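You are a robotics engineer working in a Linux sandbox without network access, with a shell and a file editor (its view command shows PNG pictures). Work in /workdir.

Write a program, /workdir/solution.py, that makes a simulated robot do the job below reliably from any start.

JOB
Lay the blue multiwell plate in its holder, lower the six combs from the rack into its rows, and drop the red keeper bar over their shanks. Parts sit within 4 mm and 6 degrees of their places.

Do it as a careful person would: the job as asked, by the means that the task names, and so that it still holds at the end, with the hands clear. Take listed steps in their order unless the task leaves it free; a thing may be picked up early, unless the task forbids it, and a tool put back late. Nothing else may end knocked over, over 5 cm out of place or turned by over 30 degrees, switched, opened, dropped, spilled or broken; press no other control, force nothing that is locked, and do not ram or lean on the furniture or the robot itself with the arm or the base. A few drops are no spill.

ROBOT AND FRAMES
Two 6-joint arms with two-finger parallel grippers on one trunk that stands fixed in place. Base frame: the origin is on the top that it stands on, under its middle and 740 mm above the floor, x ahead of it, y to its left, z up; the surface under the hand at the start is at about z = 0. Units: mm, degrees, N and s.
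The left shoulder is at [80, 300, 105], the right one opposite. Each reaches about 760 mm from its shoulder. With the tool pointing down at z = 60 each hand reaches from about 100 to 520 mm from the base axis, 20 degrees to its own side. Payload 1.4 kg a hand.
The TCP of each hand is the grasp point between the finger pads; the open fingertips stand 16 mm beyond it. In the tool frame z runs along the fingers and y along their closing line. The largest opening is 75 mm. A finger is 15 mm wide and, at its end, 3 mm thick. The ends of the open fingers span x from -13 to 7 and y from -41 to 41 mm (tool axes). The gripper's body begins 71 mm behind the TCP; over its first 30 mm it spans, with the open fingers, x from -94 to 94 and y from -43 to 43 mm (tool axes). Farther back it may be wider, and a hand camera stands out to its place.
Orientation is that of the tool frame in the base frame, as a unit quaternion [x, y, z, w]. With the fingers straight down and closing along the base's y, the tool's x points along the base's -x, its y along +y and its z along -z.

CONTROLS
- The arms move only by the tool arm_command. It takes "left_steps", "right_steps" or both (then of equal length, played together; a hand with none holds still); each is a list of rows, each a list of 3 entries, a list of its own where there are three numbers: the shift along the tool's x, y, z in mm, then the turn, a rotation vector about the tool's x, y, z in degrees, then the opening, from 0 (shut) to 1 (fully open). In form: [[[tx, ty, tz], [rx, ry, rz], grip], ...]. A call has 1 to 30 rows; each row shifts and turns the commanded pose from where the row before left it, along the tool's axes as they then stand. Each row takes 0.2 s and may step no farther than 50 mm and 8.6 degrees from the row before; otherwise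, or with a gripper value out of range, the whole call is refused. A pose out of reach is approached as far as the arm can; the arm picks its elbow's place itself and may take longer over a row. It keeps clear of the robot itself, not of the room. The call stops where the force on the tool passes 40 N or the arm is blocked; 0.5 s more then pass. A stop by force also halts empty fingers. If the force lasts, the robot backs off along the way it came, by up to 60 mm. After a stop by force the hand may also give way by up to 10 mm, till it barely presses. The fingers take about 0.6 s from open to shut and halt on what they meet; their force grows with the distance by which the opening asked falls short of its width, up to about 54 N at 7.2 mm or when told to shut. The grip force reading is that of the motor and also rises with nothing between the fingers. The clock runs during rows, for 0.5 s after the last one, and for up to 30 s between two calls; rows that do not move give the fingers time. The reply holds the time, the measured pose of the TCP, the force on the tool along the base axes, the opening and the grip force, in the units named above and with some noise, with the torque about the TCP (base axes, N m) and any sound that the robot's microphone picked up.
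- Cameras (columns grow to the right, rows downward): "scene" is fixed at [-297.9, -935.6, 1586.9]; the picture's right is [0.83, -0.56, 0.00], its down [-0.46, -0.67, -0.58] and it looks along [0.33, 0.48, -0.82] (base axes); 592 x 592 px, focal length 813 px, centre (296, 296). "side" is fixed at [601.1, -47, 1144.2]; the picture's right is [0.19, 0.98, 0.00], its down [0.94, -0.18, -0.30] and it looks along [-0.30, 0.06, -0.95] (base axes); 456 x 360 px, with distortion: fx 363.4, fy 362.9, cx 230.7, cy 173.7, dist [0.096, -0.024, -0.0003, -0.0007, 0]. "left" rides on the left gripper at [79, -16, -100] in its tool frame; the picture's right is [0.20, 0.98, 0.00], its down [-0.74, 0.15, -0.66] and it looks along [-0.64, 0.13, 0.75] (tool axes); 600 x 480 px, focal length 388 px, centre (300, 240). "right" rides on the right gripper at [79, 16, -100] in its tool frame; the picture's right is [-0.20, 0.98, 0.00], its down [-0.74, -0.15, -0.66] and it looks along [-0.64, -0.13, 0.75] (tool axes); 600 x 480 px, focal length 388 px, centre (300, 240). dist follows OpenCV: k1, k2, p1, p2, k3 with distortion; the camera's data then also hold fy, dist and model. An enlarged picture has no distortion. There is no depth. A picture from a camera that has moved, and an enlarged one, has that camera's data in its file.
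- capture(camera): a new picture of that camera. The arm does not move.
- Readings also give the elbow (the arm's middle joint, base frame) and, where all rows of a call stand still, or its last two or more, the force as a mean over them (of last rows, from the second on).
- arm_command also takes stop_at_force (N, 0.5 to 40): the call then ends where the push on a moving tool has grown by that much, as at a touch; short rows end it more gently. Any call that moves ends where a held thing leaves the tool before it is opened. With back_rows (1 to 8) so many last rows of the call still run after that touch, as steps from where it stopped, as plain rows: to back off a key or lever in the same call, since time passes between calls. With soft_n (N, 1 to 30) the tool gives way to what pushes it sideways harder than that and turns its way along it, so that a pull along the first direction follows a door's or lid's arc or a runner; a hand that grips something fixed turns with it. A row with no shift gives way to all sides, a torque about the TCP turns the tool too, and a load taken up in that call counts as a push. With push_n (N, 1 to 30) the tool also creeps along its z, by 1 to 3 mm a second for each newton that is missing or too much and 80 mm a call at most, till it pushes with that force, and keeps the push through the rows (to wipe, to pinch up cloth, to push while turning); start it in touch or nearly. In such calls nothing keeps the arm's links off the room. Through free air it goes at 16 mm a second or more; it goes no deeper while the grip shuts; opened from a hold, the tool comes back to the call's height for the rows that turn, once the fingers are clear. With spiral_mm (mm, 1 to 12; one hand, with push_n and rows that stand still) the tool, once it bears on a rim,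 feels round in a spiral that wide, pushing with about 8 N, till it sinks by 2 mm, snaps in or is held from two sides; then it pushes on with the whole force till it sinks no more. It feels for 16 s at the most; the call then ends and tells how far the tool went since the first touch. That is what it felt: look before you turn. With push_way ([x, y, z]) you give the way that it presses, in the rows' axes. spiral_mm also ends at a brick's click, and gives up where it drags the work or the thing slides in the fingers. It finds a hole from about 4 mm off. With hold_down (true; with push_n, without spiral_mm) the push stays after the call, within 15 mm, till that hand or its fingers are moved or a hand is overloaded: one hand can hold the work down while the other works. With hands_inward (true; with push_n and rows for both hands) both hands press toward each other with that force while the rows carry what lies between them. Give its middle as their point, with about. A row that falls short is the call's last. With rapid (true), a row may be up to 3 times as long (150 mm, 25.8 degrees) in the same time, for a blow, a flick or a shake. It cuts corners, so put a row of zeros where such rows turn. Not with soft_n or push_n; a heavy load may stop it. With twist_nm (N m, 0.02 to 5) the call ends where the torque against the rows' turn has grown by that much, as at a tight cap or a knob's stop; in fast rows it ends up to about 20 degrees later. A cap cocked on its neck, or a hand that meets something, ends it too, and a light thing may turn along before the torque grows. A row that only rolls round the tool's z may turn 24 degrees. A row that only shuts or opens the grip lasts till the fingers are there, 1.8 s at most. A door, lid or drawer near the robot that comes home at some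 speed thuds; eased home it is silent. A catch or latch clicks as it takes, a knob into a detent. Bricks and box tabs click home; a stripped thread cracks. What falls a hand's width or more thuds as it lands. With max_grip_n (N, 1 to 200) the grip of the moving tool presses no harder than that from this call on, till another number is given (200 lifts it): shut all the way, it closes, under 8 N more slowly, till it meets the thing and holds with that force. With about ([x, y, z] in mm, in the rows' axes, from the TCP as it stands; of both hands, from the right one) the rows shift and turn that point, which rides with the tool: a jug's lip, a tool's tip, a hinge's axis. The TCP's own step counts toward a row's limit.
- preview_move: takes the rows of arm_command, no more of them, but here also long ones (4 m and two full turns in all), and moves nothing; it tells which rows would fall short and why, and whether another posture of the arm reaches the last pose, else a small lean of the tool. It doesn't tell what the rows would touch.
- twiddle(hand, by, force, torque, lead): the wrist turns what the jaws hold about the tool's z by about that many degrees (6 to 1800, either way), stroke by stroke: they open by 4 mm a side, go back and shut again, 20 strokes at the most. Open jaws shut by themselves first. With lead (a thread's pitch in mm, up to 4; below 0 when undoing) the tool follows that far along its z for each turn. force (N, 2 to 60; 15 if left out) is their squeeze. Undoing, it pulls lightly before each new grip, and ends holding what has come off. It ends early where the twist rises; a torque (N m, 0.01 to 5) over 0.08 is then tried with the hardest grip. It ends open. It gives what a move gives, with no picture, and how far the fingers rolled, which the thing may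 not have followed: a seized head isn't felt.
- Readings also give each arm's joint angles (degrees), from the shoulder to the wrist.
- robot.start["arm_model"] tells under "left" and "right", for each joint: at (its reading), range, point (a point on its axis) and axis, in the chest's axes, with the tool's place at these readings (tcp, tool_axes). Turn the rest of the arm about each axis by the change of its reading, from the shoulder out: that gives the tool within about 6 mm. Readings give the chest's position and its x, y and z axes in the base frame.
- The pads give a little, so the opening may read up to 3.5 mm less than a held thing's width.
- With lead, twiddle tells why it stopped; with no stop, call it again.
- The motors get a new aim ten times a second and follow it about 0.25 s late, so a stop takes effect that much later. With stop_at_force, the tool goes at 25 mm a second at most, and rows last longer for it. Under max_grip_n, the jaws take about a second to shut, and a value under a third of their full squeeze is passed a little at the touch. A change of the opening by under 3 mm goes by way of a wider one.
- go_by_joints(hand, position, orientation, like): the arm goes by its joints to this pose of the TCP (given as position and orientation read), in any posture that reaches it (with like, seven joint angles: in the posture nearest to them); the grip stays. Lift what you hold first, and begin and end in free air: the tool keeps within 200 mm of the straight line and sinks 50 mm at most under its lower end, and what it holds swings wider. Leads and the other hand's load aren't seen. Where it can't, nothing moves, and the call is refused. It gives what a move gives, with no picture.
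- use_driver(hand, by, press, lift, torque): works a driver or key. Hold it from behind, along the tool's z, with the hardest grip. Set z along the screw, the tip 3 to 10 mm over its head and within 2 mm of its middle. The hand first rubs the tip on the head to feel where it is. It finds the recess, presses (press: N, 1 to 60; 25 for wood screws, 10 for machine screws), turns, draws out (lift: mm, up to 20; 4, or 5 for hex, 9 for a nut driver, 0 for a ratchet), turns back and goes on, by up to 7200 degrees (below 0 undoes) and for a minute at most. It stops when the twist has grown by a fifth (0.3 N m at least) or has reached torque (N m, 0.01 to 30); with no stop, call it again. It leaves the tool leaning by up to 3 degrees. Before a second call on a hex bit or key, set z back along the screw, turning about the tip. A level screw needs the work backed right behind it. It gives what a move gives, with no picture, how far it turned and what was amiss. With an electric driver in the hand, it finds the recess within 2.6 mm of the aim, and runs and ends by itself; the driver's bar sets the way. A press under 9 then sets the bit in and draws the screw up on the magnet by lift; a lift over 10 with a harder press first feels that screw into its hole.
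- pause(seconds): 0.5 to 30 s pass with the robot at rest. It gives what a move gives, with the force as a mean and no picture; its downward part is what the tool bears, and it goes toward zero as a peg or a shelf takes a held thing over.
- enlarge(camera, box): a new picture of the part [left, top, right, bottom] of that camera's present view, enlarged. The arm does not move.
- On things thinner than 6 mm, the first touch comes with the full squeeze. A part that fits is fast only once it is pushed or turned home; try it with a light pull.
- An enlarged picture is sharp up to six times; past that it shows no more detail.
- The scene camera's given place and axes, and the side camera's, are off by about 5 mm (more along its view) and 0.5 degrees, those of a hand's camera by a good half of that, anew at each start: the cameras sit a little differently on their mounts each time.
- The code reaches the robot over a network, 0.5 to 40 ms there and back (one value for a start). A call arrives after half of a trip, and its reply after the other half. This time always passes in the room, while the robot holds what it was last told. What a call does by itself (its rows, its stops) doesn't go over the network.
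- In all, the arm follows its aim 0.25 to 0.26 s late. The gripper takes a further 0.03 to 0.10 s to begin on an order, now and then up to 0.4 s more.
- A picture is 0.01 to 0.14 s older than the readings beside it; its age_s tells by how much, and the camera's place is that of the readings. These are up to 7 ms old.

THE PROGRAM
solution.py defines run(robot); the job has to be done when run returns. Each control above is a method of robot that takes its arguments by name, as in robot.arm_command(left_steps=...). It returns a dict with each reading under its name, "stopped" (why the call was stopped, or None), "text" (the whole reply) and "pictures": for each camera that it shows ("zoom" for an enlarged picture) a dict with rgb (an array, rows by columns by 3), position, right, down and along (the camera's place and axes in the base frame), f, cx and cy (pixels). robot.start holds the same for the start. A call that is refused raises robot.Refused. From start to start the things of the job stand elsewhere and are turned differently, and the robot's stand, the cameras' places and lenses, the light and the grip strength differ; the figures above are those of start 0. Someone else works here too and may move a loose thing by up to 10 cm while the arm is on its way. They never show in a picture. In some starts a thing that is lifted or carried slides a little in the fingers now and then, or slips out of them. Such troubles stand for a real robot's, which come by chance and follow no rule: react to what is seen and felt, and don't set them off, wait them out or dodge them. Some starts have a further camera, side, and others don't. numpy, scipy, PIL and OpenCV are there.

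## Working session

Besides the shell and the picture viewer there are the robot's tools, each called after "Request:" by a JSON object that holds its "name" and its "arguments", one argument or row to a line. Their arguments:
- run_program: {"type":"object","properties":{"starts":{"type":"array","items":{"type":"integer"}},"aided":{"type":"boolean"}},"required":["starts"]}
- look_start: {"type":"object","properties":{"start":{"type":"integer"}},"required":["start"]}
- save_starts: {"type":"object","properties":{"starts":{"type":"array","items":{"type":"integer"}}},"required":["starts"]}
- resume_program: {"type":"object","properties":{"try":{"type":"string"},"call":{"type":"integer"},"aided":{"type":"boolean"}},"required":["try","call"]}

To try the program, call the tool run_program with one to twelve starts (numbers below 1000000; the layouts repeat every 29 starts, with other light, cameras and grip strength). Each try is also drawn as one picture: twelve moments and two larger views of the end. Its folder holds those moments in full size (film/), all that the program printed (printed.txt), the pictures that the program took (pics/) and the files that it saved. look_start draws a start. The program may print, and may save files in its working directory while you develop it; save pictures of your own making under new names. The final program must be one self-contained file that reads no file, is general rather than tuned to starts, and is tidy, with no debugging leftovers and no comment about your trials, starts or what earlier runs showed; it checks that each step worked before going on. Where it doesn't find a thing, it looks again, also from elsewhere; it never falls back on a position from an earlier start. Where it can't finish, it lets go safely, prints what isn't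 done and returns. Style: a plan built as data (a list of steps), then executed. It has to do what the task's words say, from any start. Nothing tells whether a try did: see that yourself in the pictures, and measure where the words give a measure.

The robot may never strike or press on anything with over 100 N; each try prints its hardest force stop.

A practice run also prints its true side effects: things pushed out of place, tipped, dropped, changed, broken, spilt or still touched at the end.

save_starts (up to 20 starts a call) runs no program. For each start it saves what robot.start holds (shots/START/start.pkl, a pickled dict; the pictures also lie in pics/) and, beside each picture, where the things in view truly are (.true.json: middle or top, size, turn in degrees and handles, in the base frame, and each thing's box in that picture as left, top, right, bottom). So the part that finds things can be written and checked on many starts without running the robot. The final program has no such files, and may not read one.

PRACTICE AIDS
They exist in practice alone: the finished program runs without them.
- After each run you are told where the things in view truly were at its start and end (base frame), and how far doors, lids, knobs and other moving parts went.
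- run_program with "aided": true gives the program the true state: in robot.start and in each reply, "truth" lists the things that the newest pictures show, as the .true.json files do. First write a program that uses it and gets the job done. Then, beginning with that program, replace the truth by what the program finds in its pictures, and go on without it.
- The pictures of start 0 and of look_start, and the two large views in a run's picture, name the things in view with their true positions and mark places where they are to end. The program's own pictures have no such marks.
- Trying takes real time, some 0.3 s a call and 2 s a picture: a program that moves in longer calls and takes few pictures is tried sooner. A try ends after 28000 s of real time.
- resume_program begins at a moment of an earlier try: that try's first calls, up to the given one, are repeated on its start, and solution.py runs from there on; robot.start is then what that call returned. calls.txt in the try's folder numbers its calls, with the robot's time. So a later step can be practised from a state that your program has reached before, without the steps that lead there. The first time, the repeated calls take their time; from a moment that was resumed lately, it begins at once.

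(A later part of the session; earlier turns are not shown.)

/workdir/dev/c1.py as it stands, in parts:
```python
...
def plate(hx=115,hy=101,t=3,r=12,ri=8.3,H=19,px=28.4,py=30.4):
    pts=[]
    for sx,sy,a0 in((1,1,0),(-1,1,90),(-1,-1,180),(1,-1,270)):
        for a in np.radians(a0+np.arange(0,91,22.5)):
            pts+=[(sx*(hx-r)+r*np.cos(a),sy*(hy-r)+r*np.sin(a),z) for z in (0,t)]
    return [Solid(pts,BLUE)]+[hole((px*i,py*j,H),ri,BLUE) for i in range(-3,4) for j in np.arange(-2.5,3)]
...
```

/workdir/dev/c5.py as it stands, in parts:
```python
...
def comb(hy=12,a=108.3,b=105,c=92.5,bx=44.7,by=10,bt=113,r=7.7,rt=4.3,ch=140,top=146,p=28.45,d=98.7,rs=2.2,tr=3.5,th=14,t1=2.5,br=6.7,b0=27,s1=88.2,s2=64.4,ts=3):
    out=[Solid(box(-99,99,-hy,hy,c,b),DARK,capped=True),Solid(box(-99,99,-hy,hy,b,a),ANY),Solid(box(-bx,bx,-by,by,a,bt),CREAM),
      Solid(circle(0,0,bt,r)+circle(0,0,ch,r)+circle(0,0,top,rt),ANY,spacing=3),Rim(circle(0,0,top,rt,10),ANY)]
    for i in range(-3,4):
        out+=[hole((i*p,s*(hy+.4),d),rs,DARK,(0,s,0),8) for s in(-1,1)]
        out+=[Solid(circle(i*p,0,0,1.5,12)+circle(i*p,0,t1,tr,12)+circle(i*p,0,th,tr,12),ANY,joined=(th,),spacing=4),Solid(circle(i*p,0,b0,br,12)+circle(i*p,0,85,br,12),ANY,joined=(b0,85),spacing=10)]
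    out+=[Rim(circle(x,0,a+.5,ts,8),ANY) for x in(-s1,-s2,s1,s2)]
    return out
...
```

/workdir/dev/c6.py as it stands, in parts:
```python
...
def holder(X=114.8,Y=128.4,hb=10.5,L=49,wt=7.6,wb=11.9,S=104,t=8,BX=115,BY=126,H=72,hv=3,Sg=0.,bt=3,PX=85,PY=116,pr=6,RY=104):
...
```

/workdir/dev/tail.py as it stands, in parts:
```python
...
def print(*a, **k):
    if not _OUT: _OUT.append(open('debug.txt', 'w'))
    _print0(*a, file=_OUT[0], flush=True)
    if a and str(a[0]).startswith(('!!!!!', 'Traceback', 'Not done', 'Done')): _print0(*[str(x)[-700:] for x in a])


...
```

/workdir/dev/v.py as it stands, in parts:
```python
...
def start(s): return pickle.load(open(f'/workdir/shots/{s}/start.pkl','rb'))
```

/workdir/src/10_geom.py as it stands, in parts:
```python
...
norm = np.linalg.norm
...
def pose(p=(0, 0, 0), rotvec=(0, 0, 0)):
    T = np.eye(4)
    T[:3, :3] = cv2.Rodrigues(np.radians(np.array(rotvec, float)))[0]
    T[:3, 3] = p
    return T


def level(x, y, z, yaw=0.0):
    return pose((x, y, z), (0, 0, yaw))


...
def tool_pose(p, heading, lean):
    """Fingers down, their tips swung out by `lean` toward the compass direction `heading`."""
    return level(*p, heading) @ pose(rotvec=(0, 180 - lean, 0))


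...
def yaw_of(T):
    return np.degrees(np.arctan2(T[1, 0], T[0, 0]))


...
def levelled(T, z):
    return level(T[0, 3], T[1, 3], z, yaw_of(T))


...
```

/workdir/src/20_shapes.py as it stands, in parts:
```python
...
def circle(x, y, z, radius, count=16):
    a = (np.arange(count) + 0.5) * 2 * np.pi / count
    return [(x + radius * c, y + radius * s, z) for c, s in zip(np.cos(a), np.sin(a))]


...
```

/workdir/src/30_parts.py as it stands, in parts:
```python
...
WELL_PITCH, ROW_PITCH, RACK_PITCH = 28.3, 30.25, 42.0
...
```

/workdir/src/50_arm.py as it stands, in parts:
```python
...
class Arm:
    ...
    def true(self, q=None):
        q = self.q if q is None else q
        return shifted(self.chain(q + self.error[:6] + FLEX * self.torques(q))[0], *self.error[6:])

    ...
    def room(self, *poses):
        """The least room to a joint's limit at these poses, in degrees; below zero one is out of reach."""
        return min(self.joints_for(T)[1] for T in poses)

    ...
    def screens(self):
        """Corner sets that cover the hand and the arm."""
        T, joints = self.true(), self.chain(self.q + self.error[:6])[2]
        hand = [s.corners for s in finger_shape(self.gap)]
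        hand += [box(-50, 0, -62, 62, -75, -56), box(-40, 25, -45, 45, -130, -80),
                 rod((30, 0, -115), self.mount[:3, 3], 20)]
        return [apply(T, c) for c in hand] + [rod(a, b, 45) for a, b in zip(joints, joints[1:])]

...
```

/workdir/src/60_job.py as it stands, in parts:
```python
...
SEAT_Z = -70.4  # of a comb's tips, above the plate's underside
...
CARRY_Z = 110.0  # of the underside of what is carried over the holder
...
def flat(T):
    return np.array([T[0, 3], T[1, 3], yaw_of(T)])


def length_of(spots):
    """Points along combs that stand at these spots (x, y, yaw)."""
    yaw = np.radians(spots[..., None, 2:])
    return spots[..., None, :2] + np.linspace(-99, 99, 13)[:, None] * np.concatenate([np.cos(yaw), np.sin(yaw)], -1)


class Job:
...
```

```bash
cd /workdir; sed -n '/step 2 /,$p' runs/014_start7/debug.txt | cut -c1-190 | head -120
```

```text
===== step 2 lay the plate in its holder (after call 11)
 12 t=18.1 l at [113.4  89.4 223.2] miss [ 0.7  0.  -2.8  0.5  0.3  0.2] gap 75.0 F [0.2, 0.0, -0.4]  
   seek plate in 013_zoom: 438/0.74 [292.0 -373.4 35.2 | 0.2 -0.0 -93.9] off [-38.  -43.4   0.2  -0.   -0.2  -3.9] 1.5s
 14 t=22.7 r at [ 300.3 -378.5  156.7] miss [-3.4 -4.4 -0.7 -0.3  0.2  0.8] gap 75.0 F [-2.2, -0.3, -0.3]  
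 15 t=23.9 r at [ 302.9 -374.8  126.9] miss [-0.8 -0.7 -0.5  0.  -0.2  0.1] gap 24.8 F [-1.4, 0.0, -0.4]  
   seek plate in 016_right: 274/0.81 [292.5 -369.5 28.6 | 2.1 0.6 -92.0] off [ 0.3  3.8 -6.4  0.5 -2.1  1.8] 0.5s
   fit 016_right: plate 276/0.81 | cam [-13.8   0.2  -0.3  -0.   -0.1   1.7]
      plate [279.2 -370.7 34.9 | 0.0 0.0 -92.2] truth off [-20.8   3.3   0.4] yaw 1.8 tilt 0
      right error [ 0.8 -0.4  1.3  4.5 -1.1 -2.7  0.2 -1.6]
 17 t=26.0 r at [ 291.6 -372.6   78.4] miss [ 0.9 -1.5  1.2 -0.3  0.2 -0.4] gap 24.8 F [1.2, -0.5, 0.8]  
 18 t=26.9 r at [ 290.  -371.3   76.3] miss [-0.8 -0.2 -1.   0.   0.4 -0. ] gap 24.8 F [0.3, -0.5, 0.7]  
   seek plate in 019_right: 213/0.72 [278.0 -371.8 35.2 | -0.1 0.0 -92.5] off [-1.1 -1.2  0.4  0.   0.1 -0.3] 0.4s
   fit 019_right: plate 213/0.72 | cam [-0.6 -0.9  0.   0.   0.  -0.2]
      plate [278.5 -371.9 34.9 | 0.0 0.0 -92.5] truth off [-21.5   2.1   0.4] yaw 1.5 tilt 0
      right error [ 0.8 -0.4  1.4  4.3 -1.1 -2.7  0.2 -1.6]
 20 t=28.3 r at [ 289.8 -372.    75.6] miss [-0.3  0.4 -1.7  0.   0.2  0.2] gap 24.8 F [1.9, -0.2, -0.2]  
 21 t=29.6 r at [ 290.2 -372.3   58. ] miss [ 0.1  0.1  0.7 -0.1 -0.4  0.2] gap 24.8 F [-1.1, 0.1, 0.5]  
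 22 t=31.1 r at [ 290.1 -372.3   57.8] miss [-0.   0.1  0.5 -0.1 -0.3  0.2] gap 20.4 F [-0.1, 0.2, 0.7]  
 23 t=33.3 r at [ 291.5 -373.8  132.5] miss [ 1.6 -1.6 -0.2 -0.1 -0.3 -0. ] gap 20.4 F [2.0, 0.3, -0.2]  
   fit 024_right: plate 184/0.72 | cam 
      plate [279.6 -373.5 108.9 | 0.0 0.1 -92.6] truth off [-21.4   1.5  -1.6] yaw 1.4 tilt 0
 25 t=36.9 r at [265.  -71.  135.9] miss [ 1.   0.2  2.3  0.9 -0.5  0.1] gap 20.4 F [-0.9, -0.6, -1.8]  
   fit 026_right: plate 186/0.73 | cam 
      plate [253.4 -70.9 112.2 | 0.4 0.8 -89.9] truth off [-26.7  -0.   -0.3] yaw 1.1 tilt 1
   fit 027_left: holder 237/0.86 | cam [-1.1  8.2 -0.1  0.1  0.  -0.3]
      left error [-0.5 -0.3  1.8  1.4 -0.8  2.2 -0.3  4.4]
   seek plate in 027_left: 113/0.95 [272.7 -69.5 113.2 | 0.6 0.8 -91.6] off [19.3  1.4  1.  -0.1 -0.2 -1.6] 0.3s
   fit 027_left: plate 112/0.94 | cam 
   fit 028_zoom: plate 169/0.73 | cam 
      plate [274.0 -70.6 112.8 | 1.0 0.6 -91.6] truth off [-6.2  0.3  0.3] yaw -0.6 tilt 1
   fit 026_right: holder 0/0.00 | cam [0. 0. 0. 0. 0. 0.]
   fit 027_left: holder 254/0.86, plate 112/0.94 | cam [-0.   0.1 -0.  -0.  -0.  -0. ]
   fit 028_zoom: holder 193/0.88, plate 172/0.74 | cam [ 0.   0.1 -0.2  0.   0.  -0. ]
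   fit 026_right: holder 0/0.00, plate 186/0.73 | cam [-0.   0.1  0.1  0.   0.  -0. ]
      right error [-0.5  0.5  0.1  4.4 -0.4 -2.5 10.   1. ]
 29 t=38.9 r at [266.6 -71.9 119.8] miss [ 2.7 -0.7  2.2  0.2 -0.2 -0.1] gap 20.4 F [0.4, 1.0, -0.8]  
 30 t=39.8 r at [264.1 -71.3 117.6] miss [ 0.2 -0.1 -0.   0.2 -0.2  0.2] gap 20.4 F [1.3, 1.3, -1.8]  
   fit 031_right: plate 155/0.61 | cam 
      plate [252.4 -71.3 93.9 | 0.1 0.2 -90.0] truth off [-6.6  0.7  1.4] yaw -0.0 tilt 0
   fit 032_left: holder 222/0.86 | cam [ 0.1  0.1 -0.  -0.  -0.  -0. ]
      left error [-0.5 -0.3  1.8  1.4 -0.8  2.2 -0.2  4.5]
   seek plate in 032_left: 128/0.90 [251.1 -70.0 94.5 | -0.5 0.3 -90.0] off [-1.3  1.3  0.6  0.1  0.6  0. ] 0.6s
   fit 032_left: plate 119/0.84 | cam 
   fit 033_zoom: plate 168/0.72 | cam 
      plate [252.9 -71.5 93.1 | 0.0 0.2 -89.9] truth off [-6.1  0.5  0.6] yaw 0.1 tilt 0
   fit 031_right: holder 27/0.93 | cam [ 0.5 -0.  -0.1  0.2  0.1  0.1]
   fit 032_left: holder 222/0.86, plate 117/0.82 | cam [-0.1  0.1 -0.1 -0.  -0.   0. ]
   fit 033_zoom: holder 174/0.87, plate 170/0.73 | cam [ 0.2  0.2 -0.3  0.   0.  -0. ]
   fit 031_right: holder 28/0.93, plate 159/0.62 | cam [ 0.4 -0.1  0.1  0.2  0.1  0.1]
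      plate [253.0 -71.1 92.9 | -0.0 0.3 -89.8] truth off [-6.   0.8  0.4] yaw 0.2 tilt 0
      right error [-0.6  0.7  0.2  4.2 -0.7 -2.7 10.8  0.7]
 34 t=41.7 r at [263.2 -70.8 116.3] miss [-0.8  0.4 -1.2  0.3  0.1 -0.1] gap 20.4 F [-0.1, 0.0, -1.4]  
   fit 035_right: plate 159/0.62 | cam 
      plate [251.2 -70.8 93.0 | -0.2 0.2 -90.2] truth off [-5.8  1.2  0.5] yaw -0.2 tilt 0
   fit 036_left: holder 223/0.87 | cam [-0.1  0.1 -0.  -0.  -0.  -0. ]
      left error [-0.5 -0.3  1.8  1.4 -0.8  2.2 -0.3  4.5]
   seek plate in 036_left: 133/0.93 [249.8 -69.9 94.2 | -0.5 0.2 -90.4] off [-1.4  0.9  1.3 -0.   0.3 -0.2] 0.3s
   fit 036_left: plate 117/0.82 | cam 
   fit 037_zoom: plate 173/0.74 | cam 
      plate [251.2 -70.8 93.1 | -0.1 0.2 -90.3] truth off [-5.7  1.1  0.6] yaw -0.3 tilt 0
   fit 035_right: holder 28/0.97 | cam [ 0.3  0.  -0.2  0.1  0.1  0.1]
   fit 036_left: holder 222/0.86, plate 121/0.85 | cam [ 0.1  0.  -0.1 -0.   0.   0. ]
   fit 037_zoom: holder 171/0.86, plate 176/0.76 | cam [ 0.2  0.2 -0.3  0.   0.  -0. ]
   fit 035_right: holder 29/0.97, plate 163/0.64 | cam [ 0.3 -0.2  0.1  0.1  0.1  0.1]
      plate [251.3 -70.7 93.0 | -0.2 0.2 -90.2] truth off [-5.7  1.3  0.5] yaw -0.2 tilt 0
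      right error [-0.6  0.7  0.2  4.1 -0.8 -2.7 10.9  0.6]
 38 t=43.9 r at [263.2 -70.6 102.2] miss [-0.8  0.6  2.8  0.3  0.  -0.2] gap 20.4 F [0.2, 0.8, -0.1]  
 39 t=44.9 r at [264.1 -70.9 101.2] miss [-0.1  0.1  2.6  0.5 -0.2 -0.2] gap 20.4 F [0.5, 0.8, 3.3]  
   fit 040_left: holder 221/0.85 | cam [-0.  -0.2  0.1  0.  -0.   0. ]
      left error [-0.5 -0.3  1.7  1.4 -0.8  2.2 -0.3  4.4]
   fit 040_left: plate 98/0.83 | cam 
   fit 041_zoom: plate 163/0.74 | cam 
      plate [251.7 -71.6 76.2 | 0.3 0.0 -90.3] truth off [-6.3  0.4 -0.3] yaw -0.3 tilt 0
 42 t=46.8 r at [263.4 -70.9 100.1] miss [-0.8  0.1  1.4  0.4 -0.2 -0.1] gap 24.4 F [0.1, 0.5, 0.8]  
 43 t=48.5 r at [262.4 -71.9 136.1] miss [-1.9 -0.9 -2.6 -0.2  0.3 -0. ] gap 24.4 F [-0.5, -1.0, -0.9]  
   fit 044_left: holder 219/0.83 | cam [ 0.   0.2 -0.1 -0.   0.  -0. ]
      left error [-0.5 -0.3  1.8  1.4 -0.8  2.2 -0.3  4.5]
   fit 044_left: plate 101/0.88 | cam 
   fit 045_zoom: plate 185/0.76 | cam 
      plate [251.4 -72.2 76.2 | 0.3 -0.0 -90.3] truth off [-5.7  0.8 -0.3] yaw -0.3 tilt 0
 46 t=51.3 r at [261.8 -74.2 223. ] miss [-0.6 -2.3 -2.  -0.   0.6  0.2] gap 24.4 F [-0.2, -0.3, -0.5]  
!!!!! Trouble in step 2 at call 46: the right hand can't reach its pose
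Trouble: the right hand can't reach its pose
 47 t=52.2 l at [111.5  97.4 224.1] miss [ 0.1 -0.1 -0.9  0.   0.1 -0.1] gap 75.0 F [-0.7, 0.3, -1.3]  
 48 t=53.2 l at [112.7  90.8 224.8] miss [-0.   1.4 -1.3  0.5  0.1 -0.3] gap 75.0 F [0.3, 0.8, -0.4]  
 49 t=54.1 r at [262.  -75.2 223.1] miss [ 0.2 -1.1 -1.9 -0.1  0.1 -0. ] gap 24.4 F [-0.3, 0.2, -0.6]  
Trouble while backing off: the right hand can't reach its pose
===== step 2 lay the plate in its holder (after call 49)
 50 t=55.1 l at [112.7  90.8 224.8] miss [-0.   1.4 -1.3  0.5  0.1 -0.3] gap 75.0 F [-0.3, 0.7, -1.4]  
   fit 051_left: holder 231/0.84 | cam [-0.2 -0.3 -0.   0.  -0.1  0. ]
      left error [-0.5 -0.3  1.8  1.4 -0.7  2.2 -0.5  4.3]
   fit 051_left: plate 87/0.84 | cam 
   fit 052_zoom: plate 189/0.73 | cam 
      plate [251.5 -72.3 76.1 | 0.3 -0.2 -90.5] truth off [-5.6  0.8 -0.4] yaw -0.5 tilt 0
 53 t=56.3 r at [262.4 -75.7 223.2] miss [ 0.4 -0.5 -1.8  0.   0.   0. ] gap 24.4 F [0.7, 0.2, 0.0]  
!!!!! Trouble in step 2 at call 53: the right hand can't reach its pose
Trouble: the right hand can't reach its pose
 54 t=57.3 l at [112.8  90.6 224.8] miss [ 0.5 -0.9 -0.2 -0.   0.   0.1] gap 75.0 F [0.1, 0.1, 0.2]  
 55 t=58.2 l at [112.7  90.  225.2] miss [-0.   0.6 -0.8  0.2  0.1  0.1] gap 75.0 F [0.7, -0.1, 0.8]  
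 56 t=59.2 r at [262.4 -75.7 223.2] miss [ 0.   0.  -1.8  0.   0.   0. ] gap 24.4 F [-0.2, 1.2, -0.5]  
Trouble while backing off: the right hand can't reach its pose
===== step 2 lay the plate in its holder (after call 56)
 57 t=60.1 l at [112.7  90.  225.2] miss [-0.   0.6 -0.8  0.2  0.1  0.1] gap 75.0 F [0.0, -0.6, 0.1]  
   fit 058_left: holder 225/0.82 | cam [-0.1  0.3  0.1  0.  -0.  -0. ]
      left error [-0.4 -0.3  1.7  1.4 -0.7  2.2 -0.6  4.4]
   fit 058_left: plate 93/0.87 | cam 
   fit 059_zoom: plate 191/0.73 | cam 
      plate [251.4 -72.3 76.2 | 0.3 -0.2 -90.4] truth off [-5.7  0.7 -0.3] yaw -0.4 tilt 0
 60 t=61.4 r at [262.4 -75.7 223.2] miss [ 0.   0.  -1.8  0.  -0.   0. ] gap 24.4 F [-0.5, 0.5, 0.6]  
!!!!! Trouble in step 2 at call 60: the right hand can't reach its pose
Trouble: the right hand can't reach its pose
 61 t=62.3 l at [112.4  90.3 225.3] miss [ 0.1 -0.5  0.3 -0.   0.1 -0. ] gap 75.0 F [0.5, -0.5, 0.2]  
 62 t=63.3 l at [112.4  90.2 225.3] miss [-0.3  0.8 -0.7  0.3  0.1  0. ] gap 75.0 F [0.3, -0.7, -0.4]  
 63 t=64.2 r at [262.5 -75.7 223.1] miss [ 0.1  0.  -1.9  0.   0.   0. ] gap 24.4 F [-0.6, 0.4, 0.6]  
Trouble while backing off: the right hand can't reach its pose
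===== step 2 lay the plate in its holder (after call 63)
 64 t=65.2 l at [112.4  90.2 225.3] miss [-0.3  0.8 -0.7  0.3  0.1  0. ] gap 75.0 F [0.4, 0.5, -0.9]  
   fit 065_left: holder 230/0.84 | cam [-0.   0.  -0.1 -0.  -0.   0. ]
      left error [-0.4 -0.3  1.8  1.4 -0.7  2.2 -0.6  4.4]
   fit 065_left: plate 88/0.85 | cam 
```

```bash
cd /workdir; sed -n '/step 9 /,$p' runs/014_start3/debug.txt | cut -c1-190 | head -50; echo; sed -n '/step 8 /,$p' runs/014_start8/debug.txt | cut -c1-190 | head -50
```

```text
===== step 9 drop the keeper bar over the shanks (after call 252)
253 t=300.8 l at [186.2 -70.5 224.1] miss [ 0.5  0.2 -0.9 -0.   0.   0. ] gap 22.9 F [-0.5, 1.0, -0.8]  
254 t=302.8 l at [122.   85.9 226.7] miss [ 0.8 -2.5  0.7 -0.3 -0.  -0.1] gap 75.1 F [0.1, -1.1, 1.0]  
   seek keeper bar in 255_zoom: 199/0.99 [344.7 -520.3 -13.2 | -0.7 -1.7 55.9] off [ -5.3 -50.3 -13.2  -0.2  -1.9  75.9] 1.9s
!!!!! Trouble in step 9 at call 255: the right hand can't reach its pose
Trouble: the right hand can't reach its pose
256 t=305.6 l at [122.   86.  226.7] miss [ 0.8 -2.4  0.7 -0.3 -0.  -0.1] gap 75.1 F [1.3, -1.7, 0.9]  
257 t=306.6 r at [ 120.1 -230.5  223.1] miss [-2.2  0.8 -1.9 -0.2  0.7  0.6] gap 74.7 F [0.0, -1.0, -0.1]  
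258 t=307.7 r at [ 123.8 -229.9  212.2] miss [ 0.9  1.7  2.2  0.5 -0.8 -0.2] gap 74.7 F [0.2, -0.4, 0.1]  
===== step 9 drop the keeper bar over the shanks (after call 258)
259 t=308.6 l at [121.9  86.  226.6] miss [ 0.7 -2.4  0.6 -0.3 -0.  -0.1] gap 75.1 F [0.7, 0.0, 1.4]  
   fit 260_left: holder 195/0.86 | cam [ 0.7 -0.5 -1.2  0.7  0.2  0.2]
      left error [-0.5 -0.2  1.   0.9 -0.1  1.7  2.3  1. ]
   fit 260_left: keeper bar 18/0.21 | cam 
   fit 261_zoom: keeper bar 12/0.15 | cam 
      keeper bar [263.6 -72.3 114.7 | -0.0 0.3 0.8] truth off [-68.4 454.8 114.7] yaw -54.2 tilt 0
   seek keeper bar in 262_zoom: 188/0.94 [343.2 -521.4 -9.6 | 1.3 1.1 -124.3] off [ 4.5  3.2 -9.6  0.2 -1.8 -0.2] 2.0s
!!!!! Trouble in step 9 at call 262: the right hand can't reach its pose
Trouble: the right hand can't reach its pose
263 t=311.7 l at [123.1  87.2 223.7] miss [ 0.   0.1 -1.3  0.2  0.1  0.1] gap 75.1 F [-0.2, 0.0, -0.4]  
264 t=312.6 l at [121.3  88.2 226.2] miss [ 0.  -0.2  0.2 -0.2  0.1  0. ] gap 75.1 F [-0.5, -0.8, 2.0]  
265 t=314.3 r at [ 123.5 -228.4  223.8] miss [-0.3  1.5 -1.2  0.1  0.3  0. ] gap 74.7 F [0.1, 0.5, 1.6]  
266 t=315.3 r at [ 123.9 -230.5  211.5] miss [ 1.   1.   1.5  0.  -0.6 -0.3] gap 74.7 F [-0.4, -0.9, -2.3]  
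===== step 9 drop the keeper bar over the shanks (after call 266)
267 t=316.2 l at [121.3  88.2 226.1] miss [ 0.  -0.2  0.1 -0.2  0.1  0. ] gap 75.1 F [0.2, -1.2, 0.5]  
   fit 268_left: holder 188/0.85 | cam [0.  0.1 0.  0.  0.  0. ]
      left error [-0.5 -0.2  1.   1.  -0.1  1.7  2.3  1. ]
   fit 268_left: keeper bar 16/0.18 | cam 
   fit 269_zoom: keeper bar 7/0.09 | cam 
      keeper bar [263.2 -71.7 115.2 | 0.0 -0.1 0.4] truth off [-68.9 455.3 115.2] yaw -54.6 tilt 0
   seek keeper bar in 270_zoom: 190/0.95 [343.1 -521.4 -9.5 | 1.4 1.1 -124.3] off [ 4.4  3.  -9.5  0.1 -1.8 -0. ] 1.7s
!!!!! Trouble in step 9 at call 270: the right hand can't reach its pose
Trouble: the right hand can't reach its pose
271 t=319.2 l at [121.2  88.3 226.1] miss [-0.  -0.1  0.  -0.2  0.1  0. ] gap 75.1 F [-0.1, -0.1, 0.7]  
272 t=320.4 r at [ 124.1 -227.3  224.4] miss [ 0.1  3.2 -0.6  0.3  0.2  0.3] gap 74.7 F [0.8, -0.2, -1.3]  
273 t=321.4 r at [ 123.8 -231.   211.4] miss [ 0.8  0.6  1.4  0.1 -0.4 -1.1] gap 74.7 F [-0.1, 0.6, -0.5]  
===== step 9 drop the keeper bar over the shanks (after call 273)
274 t=322.3 l at [121.2  88.4 226. ] miss [-0.  -0.  -0.1 -0.2  0.1  0. ] gap 75.1 F [1.2, -0.3, -0.1]  
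   fit 275_left: holder 193/0.87 | cam [-0.  -0.  -0.1 -0.   0.   0. ]
      left error [-0.5 -0.2  1.   0.9 -0.1  1.7  2.2  1. ]
   fit 275_left: keeper bar 20/0.22 | cam 
   fit 276_zoom: keeper bar 11/0.14 | cam 
      keeper bar [263.7 -70.6 116.3 | -0.0 0.5 0.7] truth off [-68.3 456.4 116.3] yaw -54.3 tilt 0
   seek keeper bar in 277_zoom: 191/0.95 [342.9 -521.5 -9.1 | 1.5 1.1 -124.3] off [ 4.2  2.9 -9.1  0.1 -1.8 -0. ] 1.7s
!!!!! Trouble in step 9 at call 277: the right hand can't reach its pose
Trouble: the right hand can't reach its pose
278 t=325.2 l at [121.2  88.4 225.9] miss [-0.1 -0.  -0.1 -0.2  0.1  0. ] gap 75.1 F [-0.4, 0.2, 0.4]  
279 t=326.2 r at [ 123.1 -228.8  223.8] miss [-0.7  2.2 -1.2  0.1  0.6  1.1] gap 74.7 F [1.9, -0.2, -0.7]  
280 t=327.1 r at [ 122.7 -232.2  210.8] miss [-0.3 -0.7  0.8 -0.1 -0.  -0.5] gap 74.7 F [-1.0, 0.7, 1.0]  
Not done: drop the keeper bar over the shanks; take the hands clear

===== step 8 lower comb 6 into its row (after call 272)
273 t=299.4 l at [399.9 392.5 225.6] miss [-2.7 -3.3 -0.4 -0.2  0.3 -0.3] gap 40.0 F [0.2, -0.2, 0.1]  
274 t=300.3 l at [402.9 392.8 196. ] miss [ 0.3 -3.   0.  -0.3  0.7 -0.2] gap 40.0 F [1.5, 0.2, 0.9]  
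   seek comb 6 in 275_left: 160/0.80 [404.9 397.0 10.0 | -0.8 -0.2 -0.5] off [-0.   0.4  2.  -0.8 -0.2  0. ] 0.6s
   fit 275_left: comb 6 160/0.80 | cam [-0.6  3.8  0.9 -0.8  0.   0. ]
      comb 6 [404.0 397.8 8.0 | -0.6 0.0 -0.5] truth off [4.  2.5 0. ] yaw -0.5 tilt 2
      left error [-0.5 -0.3  0.4 -1.1 -0.1  4.   1.6 -0.7]
276 t=302.4 l at [400.5 396.3 161.6] miss [-1.1 -2.  -1.4  0.2  0.6 -0. ] gap 40.0 F [1.2, -0.7, 0.8]  
277 t=303.3 l at [400.3 397.7 161.4] miss [-1.4 -0.6 -1.6 -0.1  0.4  0.3] gap 40.0 F [1.9, 0.0, 0.7]  
278 t=304.2 l at [401.6 398.9 162.5] miss [-0.1  0.6 -0.5 -0.2 -0.1 -0.2] gap 40.0 F [1.0, -0.1, 1.0]  
   seek comb 6 in 279_left: 206/0.87 [402.9 397.1 7.7 | -0.8 0.4 -0.3] off [-1.1 -0.7 -0.3 -0.2  0.4  0.1] 0.6s
   fit 279_left: comb 6 206/0.87 | cam [ 1.5 -0.1  0.3 -0.2  0.   0.2]
      comb 6 [405.3 397.3 8.0 | -0.8 0.0 -0.3] truth off [5.3 2.3 0. ] yaw -0.3 tilt 2
      left error [-0.5 -0.3  0.4 -1.5 -0.1  4.   1.6 -0.7]
280 t=305.7 l at [402.9 398.5 162.9] miss [-0.1  0.3 -0.1  0.1 -0.3 -0.3] gap 40.0 F [-0.8, -0.3, -0.2]  
281 t=307.0 l at [402.8 398.8 142. ] miss [-0.2  0.5  1.  -0.1 -0.2 -0.3] gap 40.0 F [-0.1, 0.1, 0.3]  
282 t=308.5 l at [402.8 398.3 141.5] miss [-0.2  0.   0.5 -0.1 -0.4 -0.4] gap 15.2 F [1.7, -0.8, 1.5]  
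283 t=311.2 l at [396.5 396.6 244.6] miss [-6.3  0.1  1.1 -0.3  0.3 -0.2] gap 15.2 F [-1.4, -0.8, -4.0]  
   fit 284_left: comb 6 213/0.82 | cam 
      comb 6 [399.2 396.5 111.0 | -0.4 -0.1 -0.3] truth off [ 5.1  1.1 -4. ] yaw -0.3 tilt 2
!!!!! Trouble in step 8 at call 284: there is no way for comb 6
Trouble: there is no way for comb 6
285 t=312.9 r at [ 176.7 -186.4  225. ] miss [ 0.9 -1.4 -0.  -0.  -0.2 -0. ] gap 75.0 F [0.1, 0.5, 0.0]  
286 t=313.9 r at [ 176.  -185.6  225.1] miss [ 0.2 -1.9 -1.  -0.1  0.2  0.2] gap 75.0 F [0.8, -0.4, -0.9]  
===== step 8 lower comb 6 into its row (after call 286)
   fit 287_left: comb 6 215/0.83 | cam 
      comb 6 [399.2 396.6 111.0 | -0.4 -0.1 -0.1] truth off [ 5.1  1.1 -4. ] yaw -0.1 tilt 2
!!!!! Trouble in step 8 at call 287: there is no way for comb 6
Trouble: there is no way for comb 6
288 t=315.5 l at [396.7 395.9 245. ] miss [-5.9 -0.6  1.  -0.2  0.2  0.1] gap 15.2 F [-0.3, -0.1, -3.7]  
289 t=317.0 l at [397.9 398.2 188.3] miss [-4.8 -0.8  1.2  0.1  0.9  0.2] gap 15.0 F [1.2, 0.7, -1.6]  
290 t=317.9 l at [398.  398.1 188.3] miss [-4.7 -0.3  1.2  0.1  0.9  0.1] gap 15.0 F [0.9, -0.5, -1.9]  
291 t=318.8 l at [400.8 397.9 188.7] miss [-1.8 -0.5  1.6  0.   0.1  0.1] gap 15.0 F [0.5, 0.9, -2.0]  
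292 t=319.7 l at [401.7 397.9 188.5] miss [-0.9 -0.5  1.4  0.1 -0.   0.2] gap 15.0 F [0.1, 0.6, -1.4]  
293 t=321.2 l at [401.6 398.2 160.9] miss [-1.  -0.2 -1.2 -0.1  0.2  0.1] gap 15.0 F [1.3, 1.5, -1.7]  
294 t=322.5 l at [401.2 396.7 142. ] miss [-1.4 -1.7 -0.1 -0.1  0.2 -0.3] gap 15.0 F [0.1, 0.5, -2.1]  
295 t=323.6 l at [402.6 397.4 141.8] miss [-0.  -1.   0.8  0.1 -0.2 -0.4] gap 15.2 F [-0.5, -1.8, 1.1]  
296 t=325.2 l at [404.5 397.7 140.1] miss [ 1.9 -0.7 -0.9  0.  -0.5 -0.4] gap 23.0 F [0.3, -0.3, 1.0]  
297 t=326.9 l at [404.7 398.2 178.2] miss [ 2.1 -0.3 -2.9  0.  -0.5 -0.3] gap 23.0 F [-1.6, 0.1, -0.9]  
298 t=328.4 l at [403.4 397.7 222.5] miss [-1.3 -0.5 -2.5  0.1  0.   0.1] gap 23.0 F [-0.4, 0.2, -1.4]  
299 t=331.7 l at [176.1 133.3 228.2] miss [-0.9 -3.   2.2 -0.5  0.   0.1] gap 75.0 F [1.2, -1.2, 1.5]  
300 t=332.7 r at [ 176.1 -185.4  225.6] miss [ 0.3 -1.7 -0.5 -0.1  0.2  0.2] gap 75.0 F [1.1, 0.0, -1.1]  
===== step 8 lower comb 6 into its row (after call 300)
   fit 301_right: holder 193/0.85 | cam [ 0.2 -0.1 -0.   0.   0.  -0.1]
      right error [-0.  -0.4  0.4 -1.6  1.  -0.9 -0.1  0.1]
   fit 301_right: comb 6 57/0.18 | cam 
   fit 302_zoom: comb 6 34/0.10 | cam 
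      comb 6 [239.7 -22.9 11.3 | 0.3 0.5 -91.4] truth off [-23.7  -0.6   5.3] yaw -1.4 tilt 0
   seek rack in 303_zoom: 37/0.67 [407.7 285.3 -0.0 | -1.8 0.1 -1.7] off [ 2.9 -7.  -0.  -1.8  0.1 -1.4] 1.6s
304 t=336.8 l at [182.  295.7 215.6] miss [-2.7 -1.4  0.6  0.1 -0.2  0.5] gap 75.0 F [0.2, -0.5, -0.4]  
```

```bash
cd /workdir; cat dev/dry.py; cat dev/v.py | head -60; for s in 0 4; do sed -n '/step 8 /,$p' runs/014_start$s/debug.txt | cut -c1-170 | grep -v '^ *fit\|seek' | head -24 | tail -8; done
```

```text
"kinematic dry run with truth in place of perception"
from v import *
import sys
def world(s):
    ts=truth(s); g=lambda w:named(ts,w)[0]
    p=g('multiwell'); b=g('keeper'); r=g('six-row')
    c=g('tube case')['centre']
    return dict(plate=facing(level(*p['centre'][:2],REST_Z,p['yaw']),-90),bar=level(*b['centre'][:2],0,b['yaw']),rack=facing(level(*r['centre'][:2],0,r['yaw']),0),
                holder=level(c[0]-330,c[1]+425,RAIL_Z))
class Fake:
    def __init__(s,st): s.start=st
def send(self,commands,**k):
    self.command=commands[-1]; self.q=self.aim; self.rows=getattr(self,'rows',0)+len(commands)
    LOG.append((self.side,self.true()))
def grip(self,o): self.opening=o
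Arm.send=send; Arm.grip=grip
def dry(s,W):
    job=Job(Fake(start(s)))
    class V: T=np.eye(4)
    job.hand_view=lambda arm: V(); job.calibrate=lambda *a:True; job.scene_view=lambda *a:V(); globals()['seek']=None; job.survey.__func__.__globals__['seek']=lambda *a:(None,Fit(0,0)); job.register=lambda *a,**k:True
    job.find=lambda arm,body,guess,span,**k: facing(W[body.name.split()[-1]],yaw_of(guess))
    def measure(arm,watcher,part): part.T=arm.true()@part.held
    job.measure=measure; job.check_hold=lambda *a:None; job.sits=lambda w,p,g:setattr(p,'T',g) or True
    take0=job.take
    def take(arm,part,*a,**k): arm.gap=part.width-1; take0(arm,part,*a,**k)
    job.take=take
    route0=job.route; info=[]
    def route(comb,end,grasp):
        r=route0(comb,end,grasp); info.append((comb.name[-1],len(r) if r else None,round(yaw_of(grasp@pose(rotvec=(0,180,0)))),round(180-tilt_of(grasp)))); return r
    job.route=route
    steps=[job.clear_hands,job.survey,job.lay_plate]+[lambda i=i:job.lower_comb(i) for i in range(6)]+[job.drop_bar,job.clear_hands]
    for i,st in enumerate(steps):
        try: st()
        except Trouble as e: return f'step {i}: {e}',info
    return 'ok',info
if __name__=='__main__':
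    from multiprocessing import Pool
    def one(s):
        global LOG; LOG=[]
        W=world(s); t=time.time(); r=dry(s,W)
        return f"{s} H{flat(W['holder']).round()[:2]} R{flat(W['rack']).round()} {r[0]} {' '.join(f'{a}:{b}/{c}/{d}' for a,b,c,d in r[1])} {time.time()-t:.0f}s"
    with Pool(2) as p:
        for l in p.map(one,STARTS): print(l)
from u import *
import glob as _g, time
for _f in sorted(_g.glob('/workdir/src/[0-8]*.py')): exec(compile(open(_f).read(),_f,'exec'))
def draw(view,bodies,k=1,box=None,gamma=1,label=None):
    im=view.rgb[:,:,::-1].copy()
    im=(255*(im/255.)**gamma).astype(np.uint8)
    im[view.free==0,0]=np.minimum(im[view.free==0,0].astype(int)+50,255)
    im=cv2.resize(im,None,fx=k,fy=k,interpolation=cv2.INTER_CUBIC)
    for b in bodies:
        p,t,n,s=view.match(b,2)
        if not len(p): continue
        px=view.project(apply(b.T,p)); e=np.abs(((t-px)*n).sum(1))
        for q,ok in zip(px,(s>.2)&(e<1.2)):
            cv2.circle(im,tuple(np.round(((q+.5)*k-.5)*8).astype(int)),8,(0,200,0) if ok else (255,0,255),-1,cv2.LINE_AA,3)
    if box: im=im[box[1]*k:box[3]*k,box[0]*k:box[2]*k].copy()
    if label: cv2.putText(im,str(label),(4,16),0,.55,(0,255,255),2)
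    return im
def toolT(r,h):
    T=np.eye(4); T[:3,:3]=Rotation.from_quat(r[h+'_orientation']).as_matrix(); T[:3,3]=r[h+'_position']; return T
def truth(s):
    out={}
    for c in('scene','side','left','right'):
        f=f'/workdir/shots/{s}/pics/000_{c}.true.json'
        if os.path.exists(f):
            for t in json.load(open(f))['things']: out[(t['name'],tuple(t['centre']))]=t
    return list(out.values())
def named(ts,w): return [t for t in ts if w in t['name']]
STARTS=sorted(int(d) for d in os.listdir('/workdir/shots'))
def start(s): return pickle.load(open(f'/workdir/shots/{s}/start.pkl','rb'))
300 t=350.7 r at [ 169.5 -182.2  223.7] miss [-0.  -0.9 -2.3 -0.3 -0.1 -0.7] gap 75.0 F [-0.7, 0.7, 0.2]  
===== step 8 lower comb 6 into its row (after call 300)
!!!!! Trouble in step 8 at call 301: there is no way for comb 6
Trouble: there is no way for comb 6
302 t=352.4 l at [408.7 396.1 246.3] miss [-4.5 -0.5  1.4  0.2 -0.4 -0.2] gap 15.2 F [-1.7, 0.0, -2.6]  
303 t=353.9 l at [410.9 397.  190.4] miss [-2.4 -1.1  2.5  0.4  0.5 -0.1] gap 15.2 F [1.3, 0.7, -1.3]  
304 t=354.8 l at [410.4 396.7 190. ] miss [-2.9 -1.   2.1  0.4  0.5 -0.1] gap 15.2 F [0.9, 0.0, -1.6]  
305 t=355.7 l at [411.3 397.6 189.1] miss [-1.9 -0.1  1.2  0.1 -0.  -0.1] gap 15.2 F [0.6, 0.0, -1.8]  
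258 t=294.9 r at [ 165.1 -177.7  225. ] miss [-1.5 -0.8 -1.  -0.2 -0.3 -0.1] gap 75.1 F [-0.4, 0.7, 0.2]  
===== step 8 lower comb 6 into its row (after call 258)
!!!!! Trouble in step 8 at call 259: there is no way for comb 6
Trouble: there is no way for comb 6
260 t=296.4 l at [261.9 431.  244.2] miss [-3.9 -1.8  0.2 -0.5  0.1 -0.3] gap 15.1 F [-0.3, 0.8, -3.0]  
261 t=298.0 l at [260.2 434.4 188.5] miss [-5.  -1.5  1.5 -0.2  0.4  0.1] gap 15.1 F [1.0, -0.6, -0.5]  
262 t=298.9 l at [259.1 433.6 188.5] miss [-6.2 -1.5  1.5 -0.1  0.3  0.1] gap 15.1 F [0.9, 0.0, -2.0]  
263 t=299.8 l at [262.7 434.3 186.9] miss [-2.6 -0.8 -0.1 -0.3  0.4 -0.1] gap 15.1 F [-0.3, 1.1, -3.0]  
```

```bash
cd /workdir/dev; cat > st.py <<'EOF'
"load a job from a run's saved state"
from v import *
class Fake:
    def __init__(s,st): s.start=st
def load(run,step):
    job=Job(Fake(pickle.load(open(f'/workdir/runs/{run}/start.pkl','rb'))))
    st=pickle.load(open(f'/workdir/runs/{run}/state_{step}.pkl','rb'))
    bodies={b.name:b for b in [job.holder,job.plate,job.rack,job.bar]+job.combs}
    un=lambda p: bodies[p[1]] if p[0]=='B' else [bodies[n] for n in p[1]] if p[0]=='L' else p[1]
    for n,T in st['T'].items(): bodies[n].T=T
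    for a in (job.left,job.right): a.__dict__.update({k:un(v) for k,v in st['arms'][a.side].items()})
    job.__dict__.update({k:un(v) for k,v in st['job'].items()})
    return job
EOF
cat > t2.py <<'EOF'
from st import *
np.set_printoptions(suppress=True,precision=1,linewidth=200)
for run in ('014_start8','014_start0','014_start4','014_start5'):
    job=load(run,8); comb=job.combs[5]; arm=job.left
    goal=job.plate.T@pose((0,-ROW_PITCH*2.5,SEAT_Z)); end=levelled(goal@pose((0,-25,0)),CARRY_Z)
    print(run,flat(end),flat(comb.T),[flat(c.T) for c in job.combs[4:5]], job.right.true()[:3,3])
    for name,pts in [('combs',np.vstack([length_of(flat(c.T)) for c in job.combs[:5]])),('right',np.vstack([c[:,:2] for c in job.right.screens()[:4]])),('foot',np.array(circle(*arm.points[0],70))[:,:2])]:
        print('  ',name,cKDTree(pts).query(length_of(flat(end)))[0].min())
    print(job.right.screens()[1][:,2].min(),job.right.screens()[1][:,2].max())
job=load('014_start8',8); print(job.left.limits, job.left.points, job.left.home)
EOF
python t2.py
```

```text
014_start8 [215.9 -24.  -90.4] [405.  396.6  -0.5] [array([271.2, -25.2, -90. ])] [ 175.7 -185.1  224.9]
   combs 54.6510858742723
   right 60.0152861610916
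   foot 204.15613845060275
231.92134143689353 293.1371419763467
014_start0 [210.4 -22.5 -90.6] [418.5 398.6   2.2] [array([267.3, -23.4, -90.6])] [ 169.6 -181.7  223.9]
   combs 56.8230496807156
   right 58.88414821589893
   foot 199.93266635292795
231.1319786146089 292.50043710564574
014_start4 [208.1 -18.1 -90.4] [269.1 434.5  12.1] [array([264.8, -17.9, -90.4])] [ 161.7 -176.7  221.7]
   combs 56.50921788285269
   right 64.85389486836434
   foot 195.09727998447565
229.10254253905455 290.48523357776264
014_start5 [217.4 -26.  -89.8] [405.8 372.5 -14.2] [array([273.8, -26.4, -89.6])] [ 178.1 -188.4  225.7]
   combs 56.03415857420752
   right 61.12459992084716
   foot 206.0803859266544
232.65787977897332 293.93056584410556
[[-148.  173.]
 [ -88.  118.]
 [   2.  175.]
 [ -88.   88.]
 [   2.  178.]
 [-118.  118.]] [[ 59.8 299.9  64.1]
 [ 79.8 299.7 105. ]
 [ 98.8 299.6 368.3]
 [351.  297.7 371.5]
 [389.7 297.5 297. ]
 [349.8 297.6 262.2]] [ 0.4  4.1 98.9 77.6 89.7 -0.1]
```

```bash
cd /workdir/dev; cat > t2.py <<'EOF'
from st import *
from scipy.sparse.csgraph import connected_components
np.set_printoptions(suppress=True,precision=1,linewidth=200)
for run in ('014_start8','014_start0','014_start4','014_start5'):
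    self=job=load(run,8); comb=job.combs[5]; arm=job.left
    goal=job.plate.T@pose((0,-ROW_PITCH*2.5,SEAT_Z)); end=levelled(goal@pose((0,-25,0)),CARRY_Z)
    options = sorted(((turn, lean) for turn in (0, 10, 20, 30) for lean in (30, 35, 40, 45)),
                         key=lambda o: abs(o[0] - 20) + 2 * abs(o[1] - 35) + 2 * max(0, -o[0] - yaw_of(comb.T)))
    grasps = [level(0, 0, 133, turn) @ tool_pose((-2.5, 0, 0), 0, lean) for turn, lean in options]
    poses = comb.T, levelled(comb.T, CARRY_Z), end, levelled(goal, CARRY_Z), goal
    k=max(range(16),key=lambda i: min(arm.room(*[T @ grasps[i] for T in poses]), 8)); grasp=grasps[k]
    print(run,options[k],[round(arm.room(T@grasp)) for T in poses])
    things = [length_of(flat(c.T)) for c in self.combs if c is not comb]
    things += [c[:, :2] for c in self.right.screens()[:4]]
    things.append(np.array(circle(*self.left.points[0], 70))[:, :2])
    obstacles = cKDTree(np.vstack(things))
    clearance=lambda spots: obstacles.query(length_of(spots), distance_upper_bound=60)[0].min(-1).clip(0, 60)
    lifted=lambda spot: level(*spot[:2], CARRY_Z, spot[2])
    ends = np.array([flat(comb.T), flat(end)])
    low = min(ends[0, 0], self.holder.T[0, 3] - 120), ends[1, 1], -135
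    spots = np.random.default_rng(0).uniform(low, ends.max(0) + 10, (3000, 3))
    spots = spots[clearance(spots) > 42][:300]; t=time.time()
    spots = np.array([*ends, *[s for s in spots if self.left.room(lifted(s) @ grasp) > 6]]); print(len(spots),time.time()-t)
    length = norm((spots[:, None] - spots) * (1, 1, 1.7), axis=2)
    a, b = np.nonzero(length < 150)
    gap = clearance(spots[a] + (spots[b] - spots[a]) * np.linspace(0.1, 1, 10)[:, None, None]).min(0)
    cost = np.zeros_like(length); cost[a, b] = (gap > 32)
    n,l=connected_components(cost); print(n,[(l==l[i]).sum() for i in (0,1)]); print(spots[np.argsort(length[1])[:5]])
EOF
python t2.py
```

```text
014_start8 (20, 35) [47, 23, 23, 23, 47]
133 0.3872232437133789
1 [np.int64(133), np.int64(133)]
[[ 215.9  -24.   -90.4]
 [ 217.1  -21.9  -88.3]
 [ 199.5   24.1 -111.7]
 [ 207.8   71.9 -123. ]
 [ 198.4  102.1  -77.1]]
014_start0 (20, 35) [48, 24, 24, 24, 48]
141 0.3968970775604248
1 [np.int64(141), np.int64(141)]
[[ 210.4  -22.5  -90.6]
 [ 213.6  -20.4  -87.5]
 [ 194.4   25.7 -111.3]
 [ 203.5   73.5 -122.7]
 [ 193.3  103.7  -76. ]]
014_start4 (20, 35) [38, 17, 21, 20, 45]
51 0.3856983184814453
2 [np.int64(40), np.int64(11)]
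[[ 208.1  -18.1  -90.4]
 [ 196.2  -15.9  -84.3]
 [ 194.4   -6.4 -101.2]
 [ 204.8   23.8  -82.6]
 [ 188.8   33.6 -109.7]]
014_start5 (20, 35) [47, 24, 24, 24, 48]
134 0.38228750228881836
1 [np.int64(134), np.int64(134)]
[[ 217.4  -26.   -89.8]
 [ 218.   -24.   -92.8]
 [ 200.3   19.7 -113.9]
 [ 208.6   65.  -124.1]
 [ 199.3   93.6  -82.6]]
```

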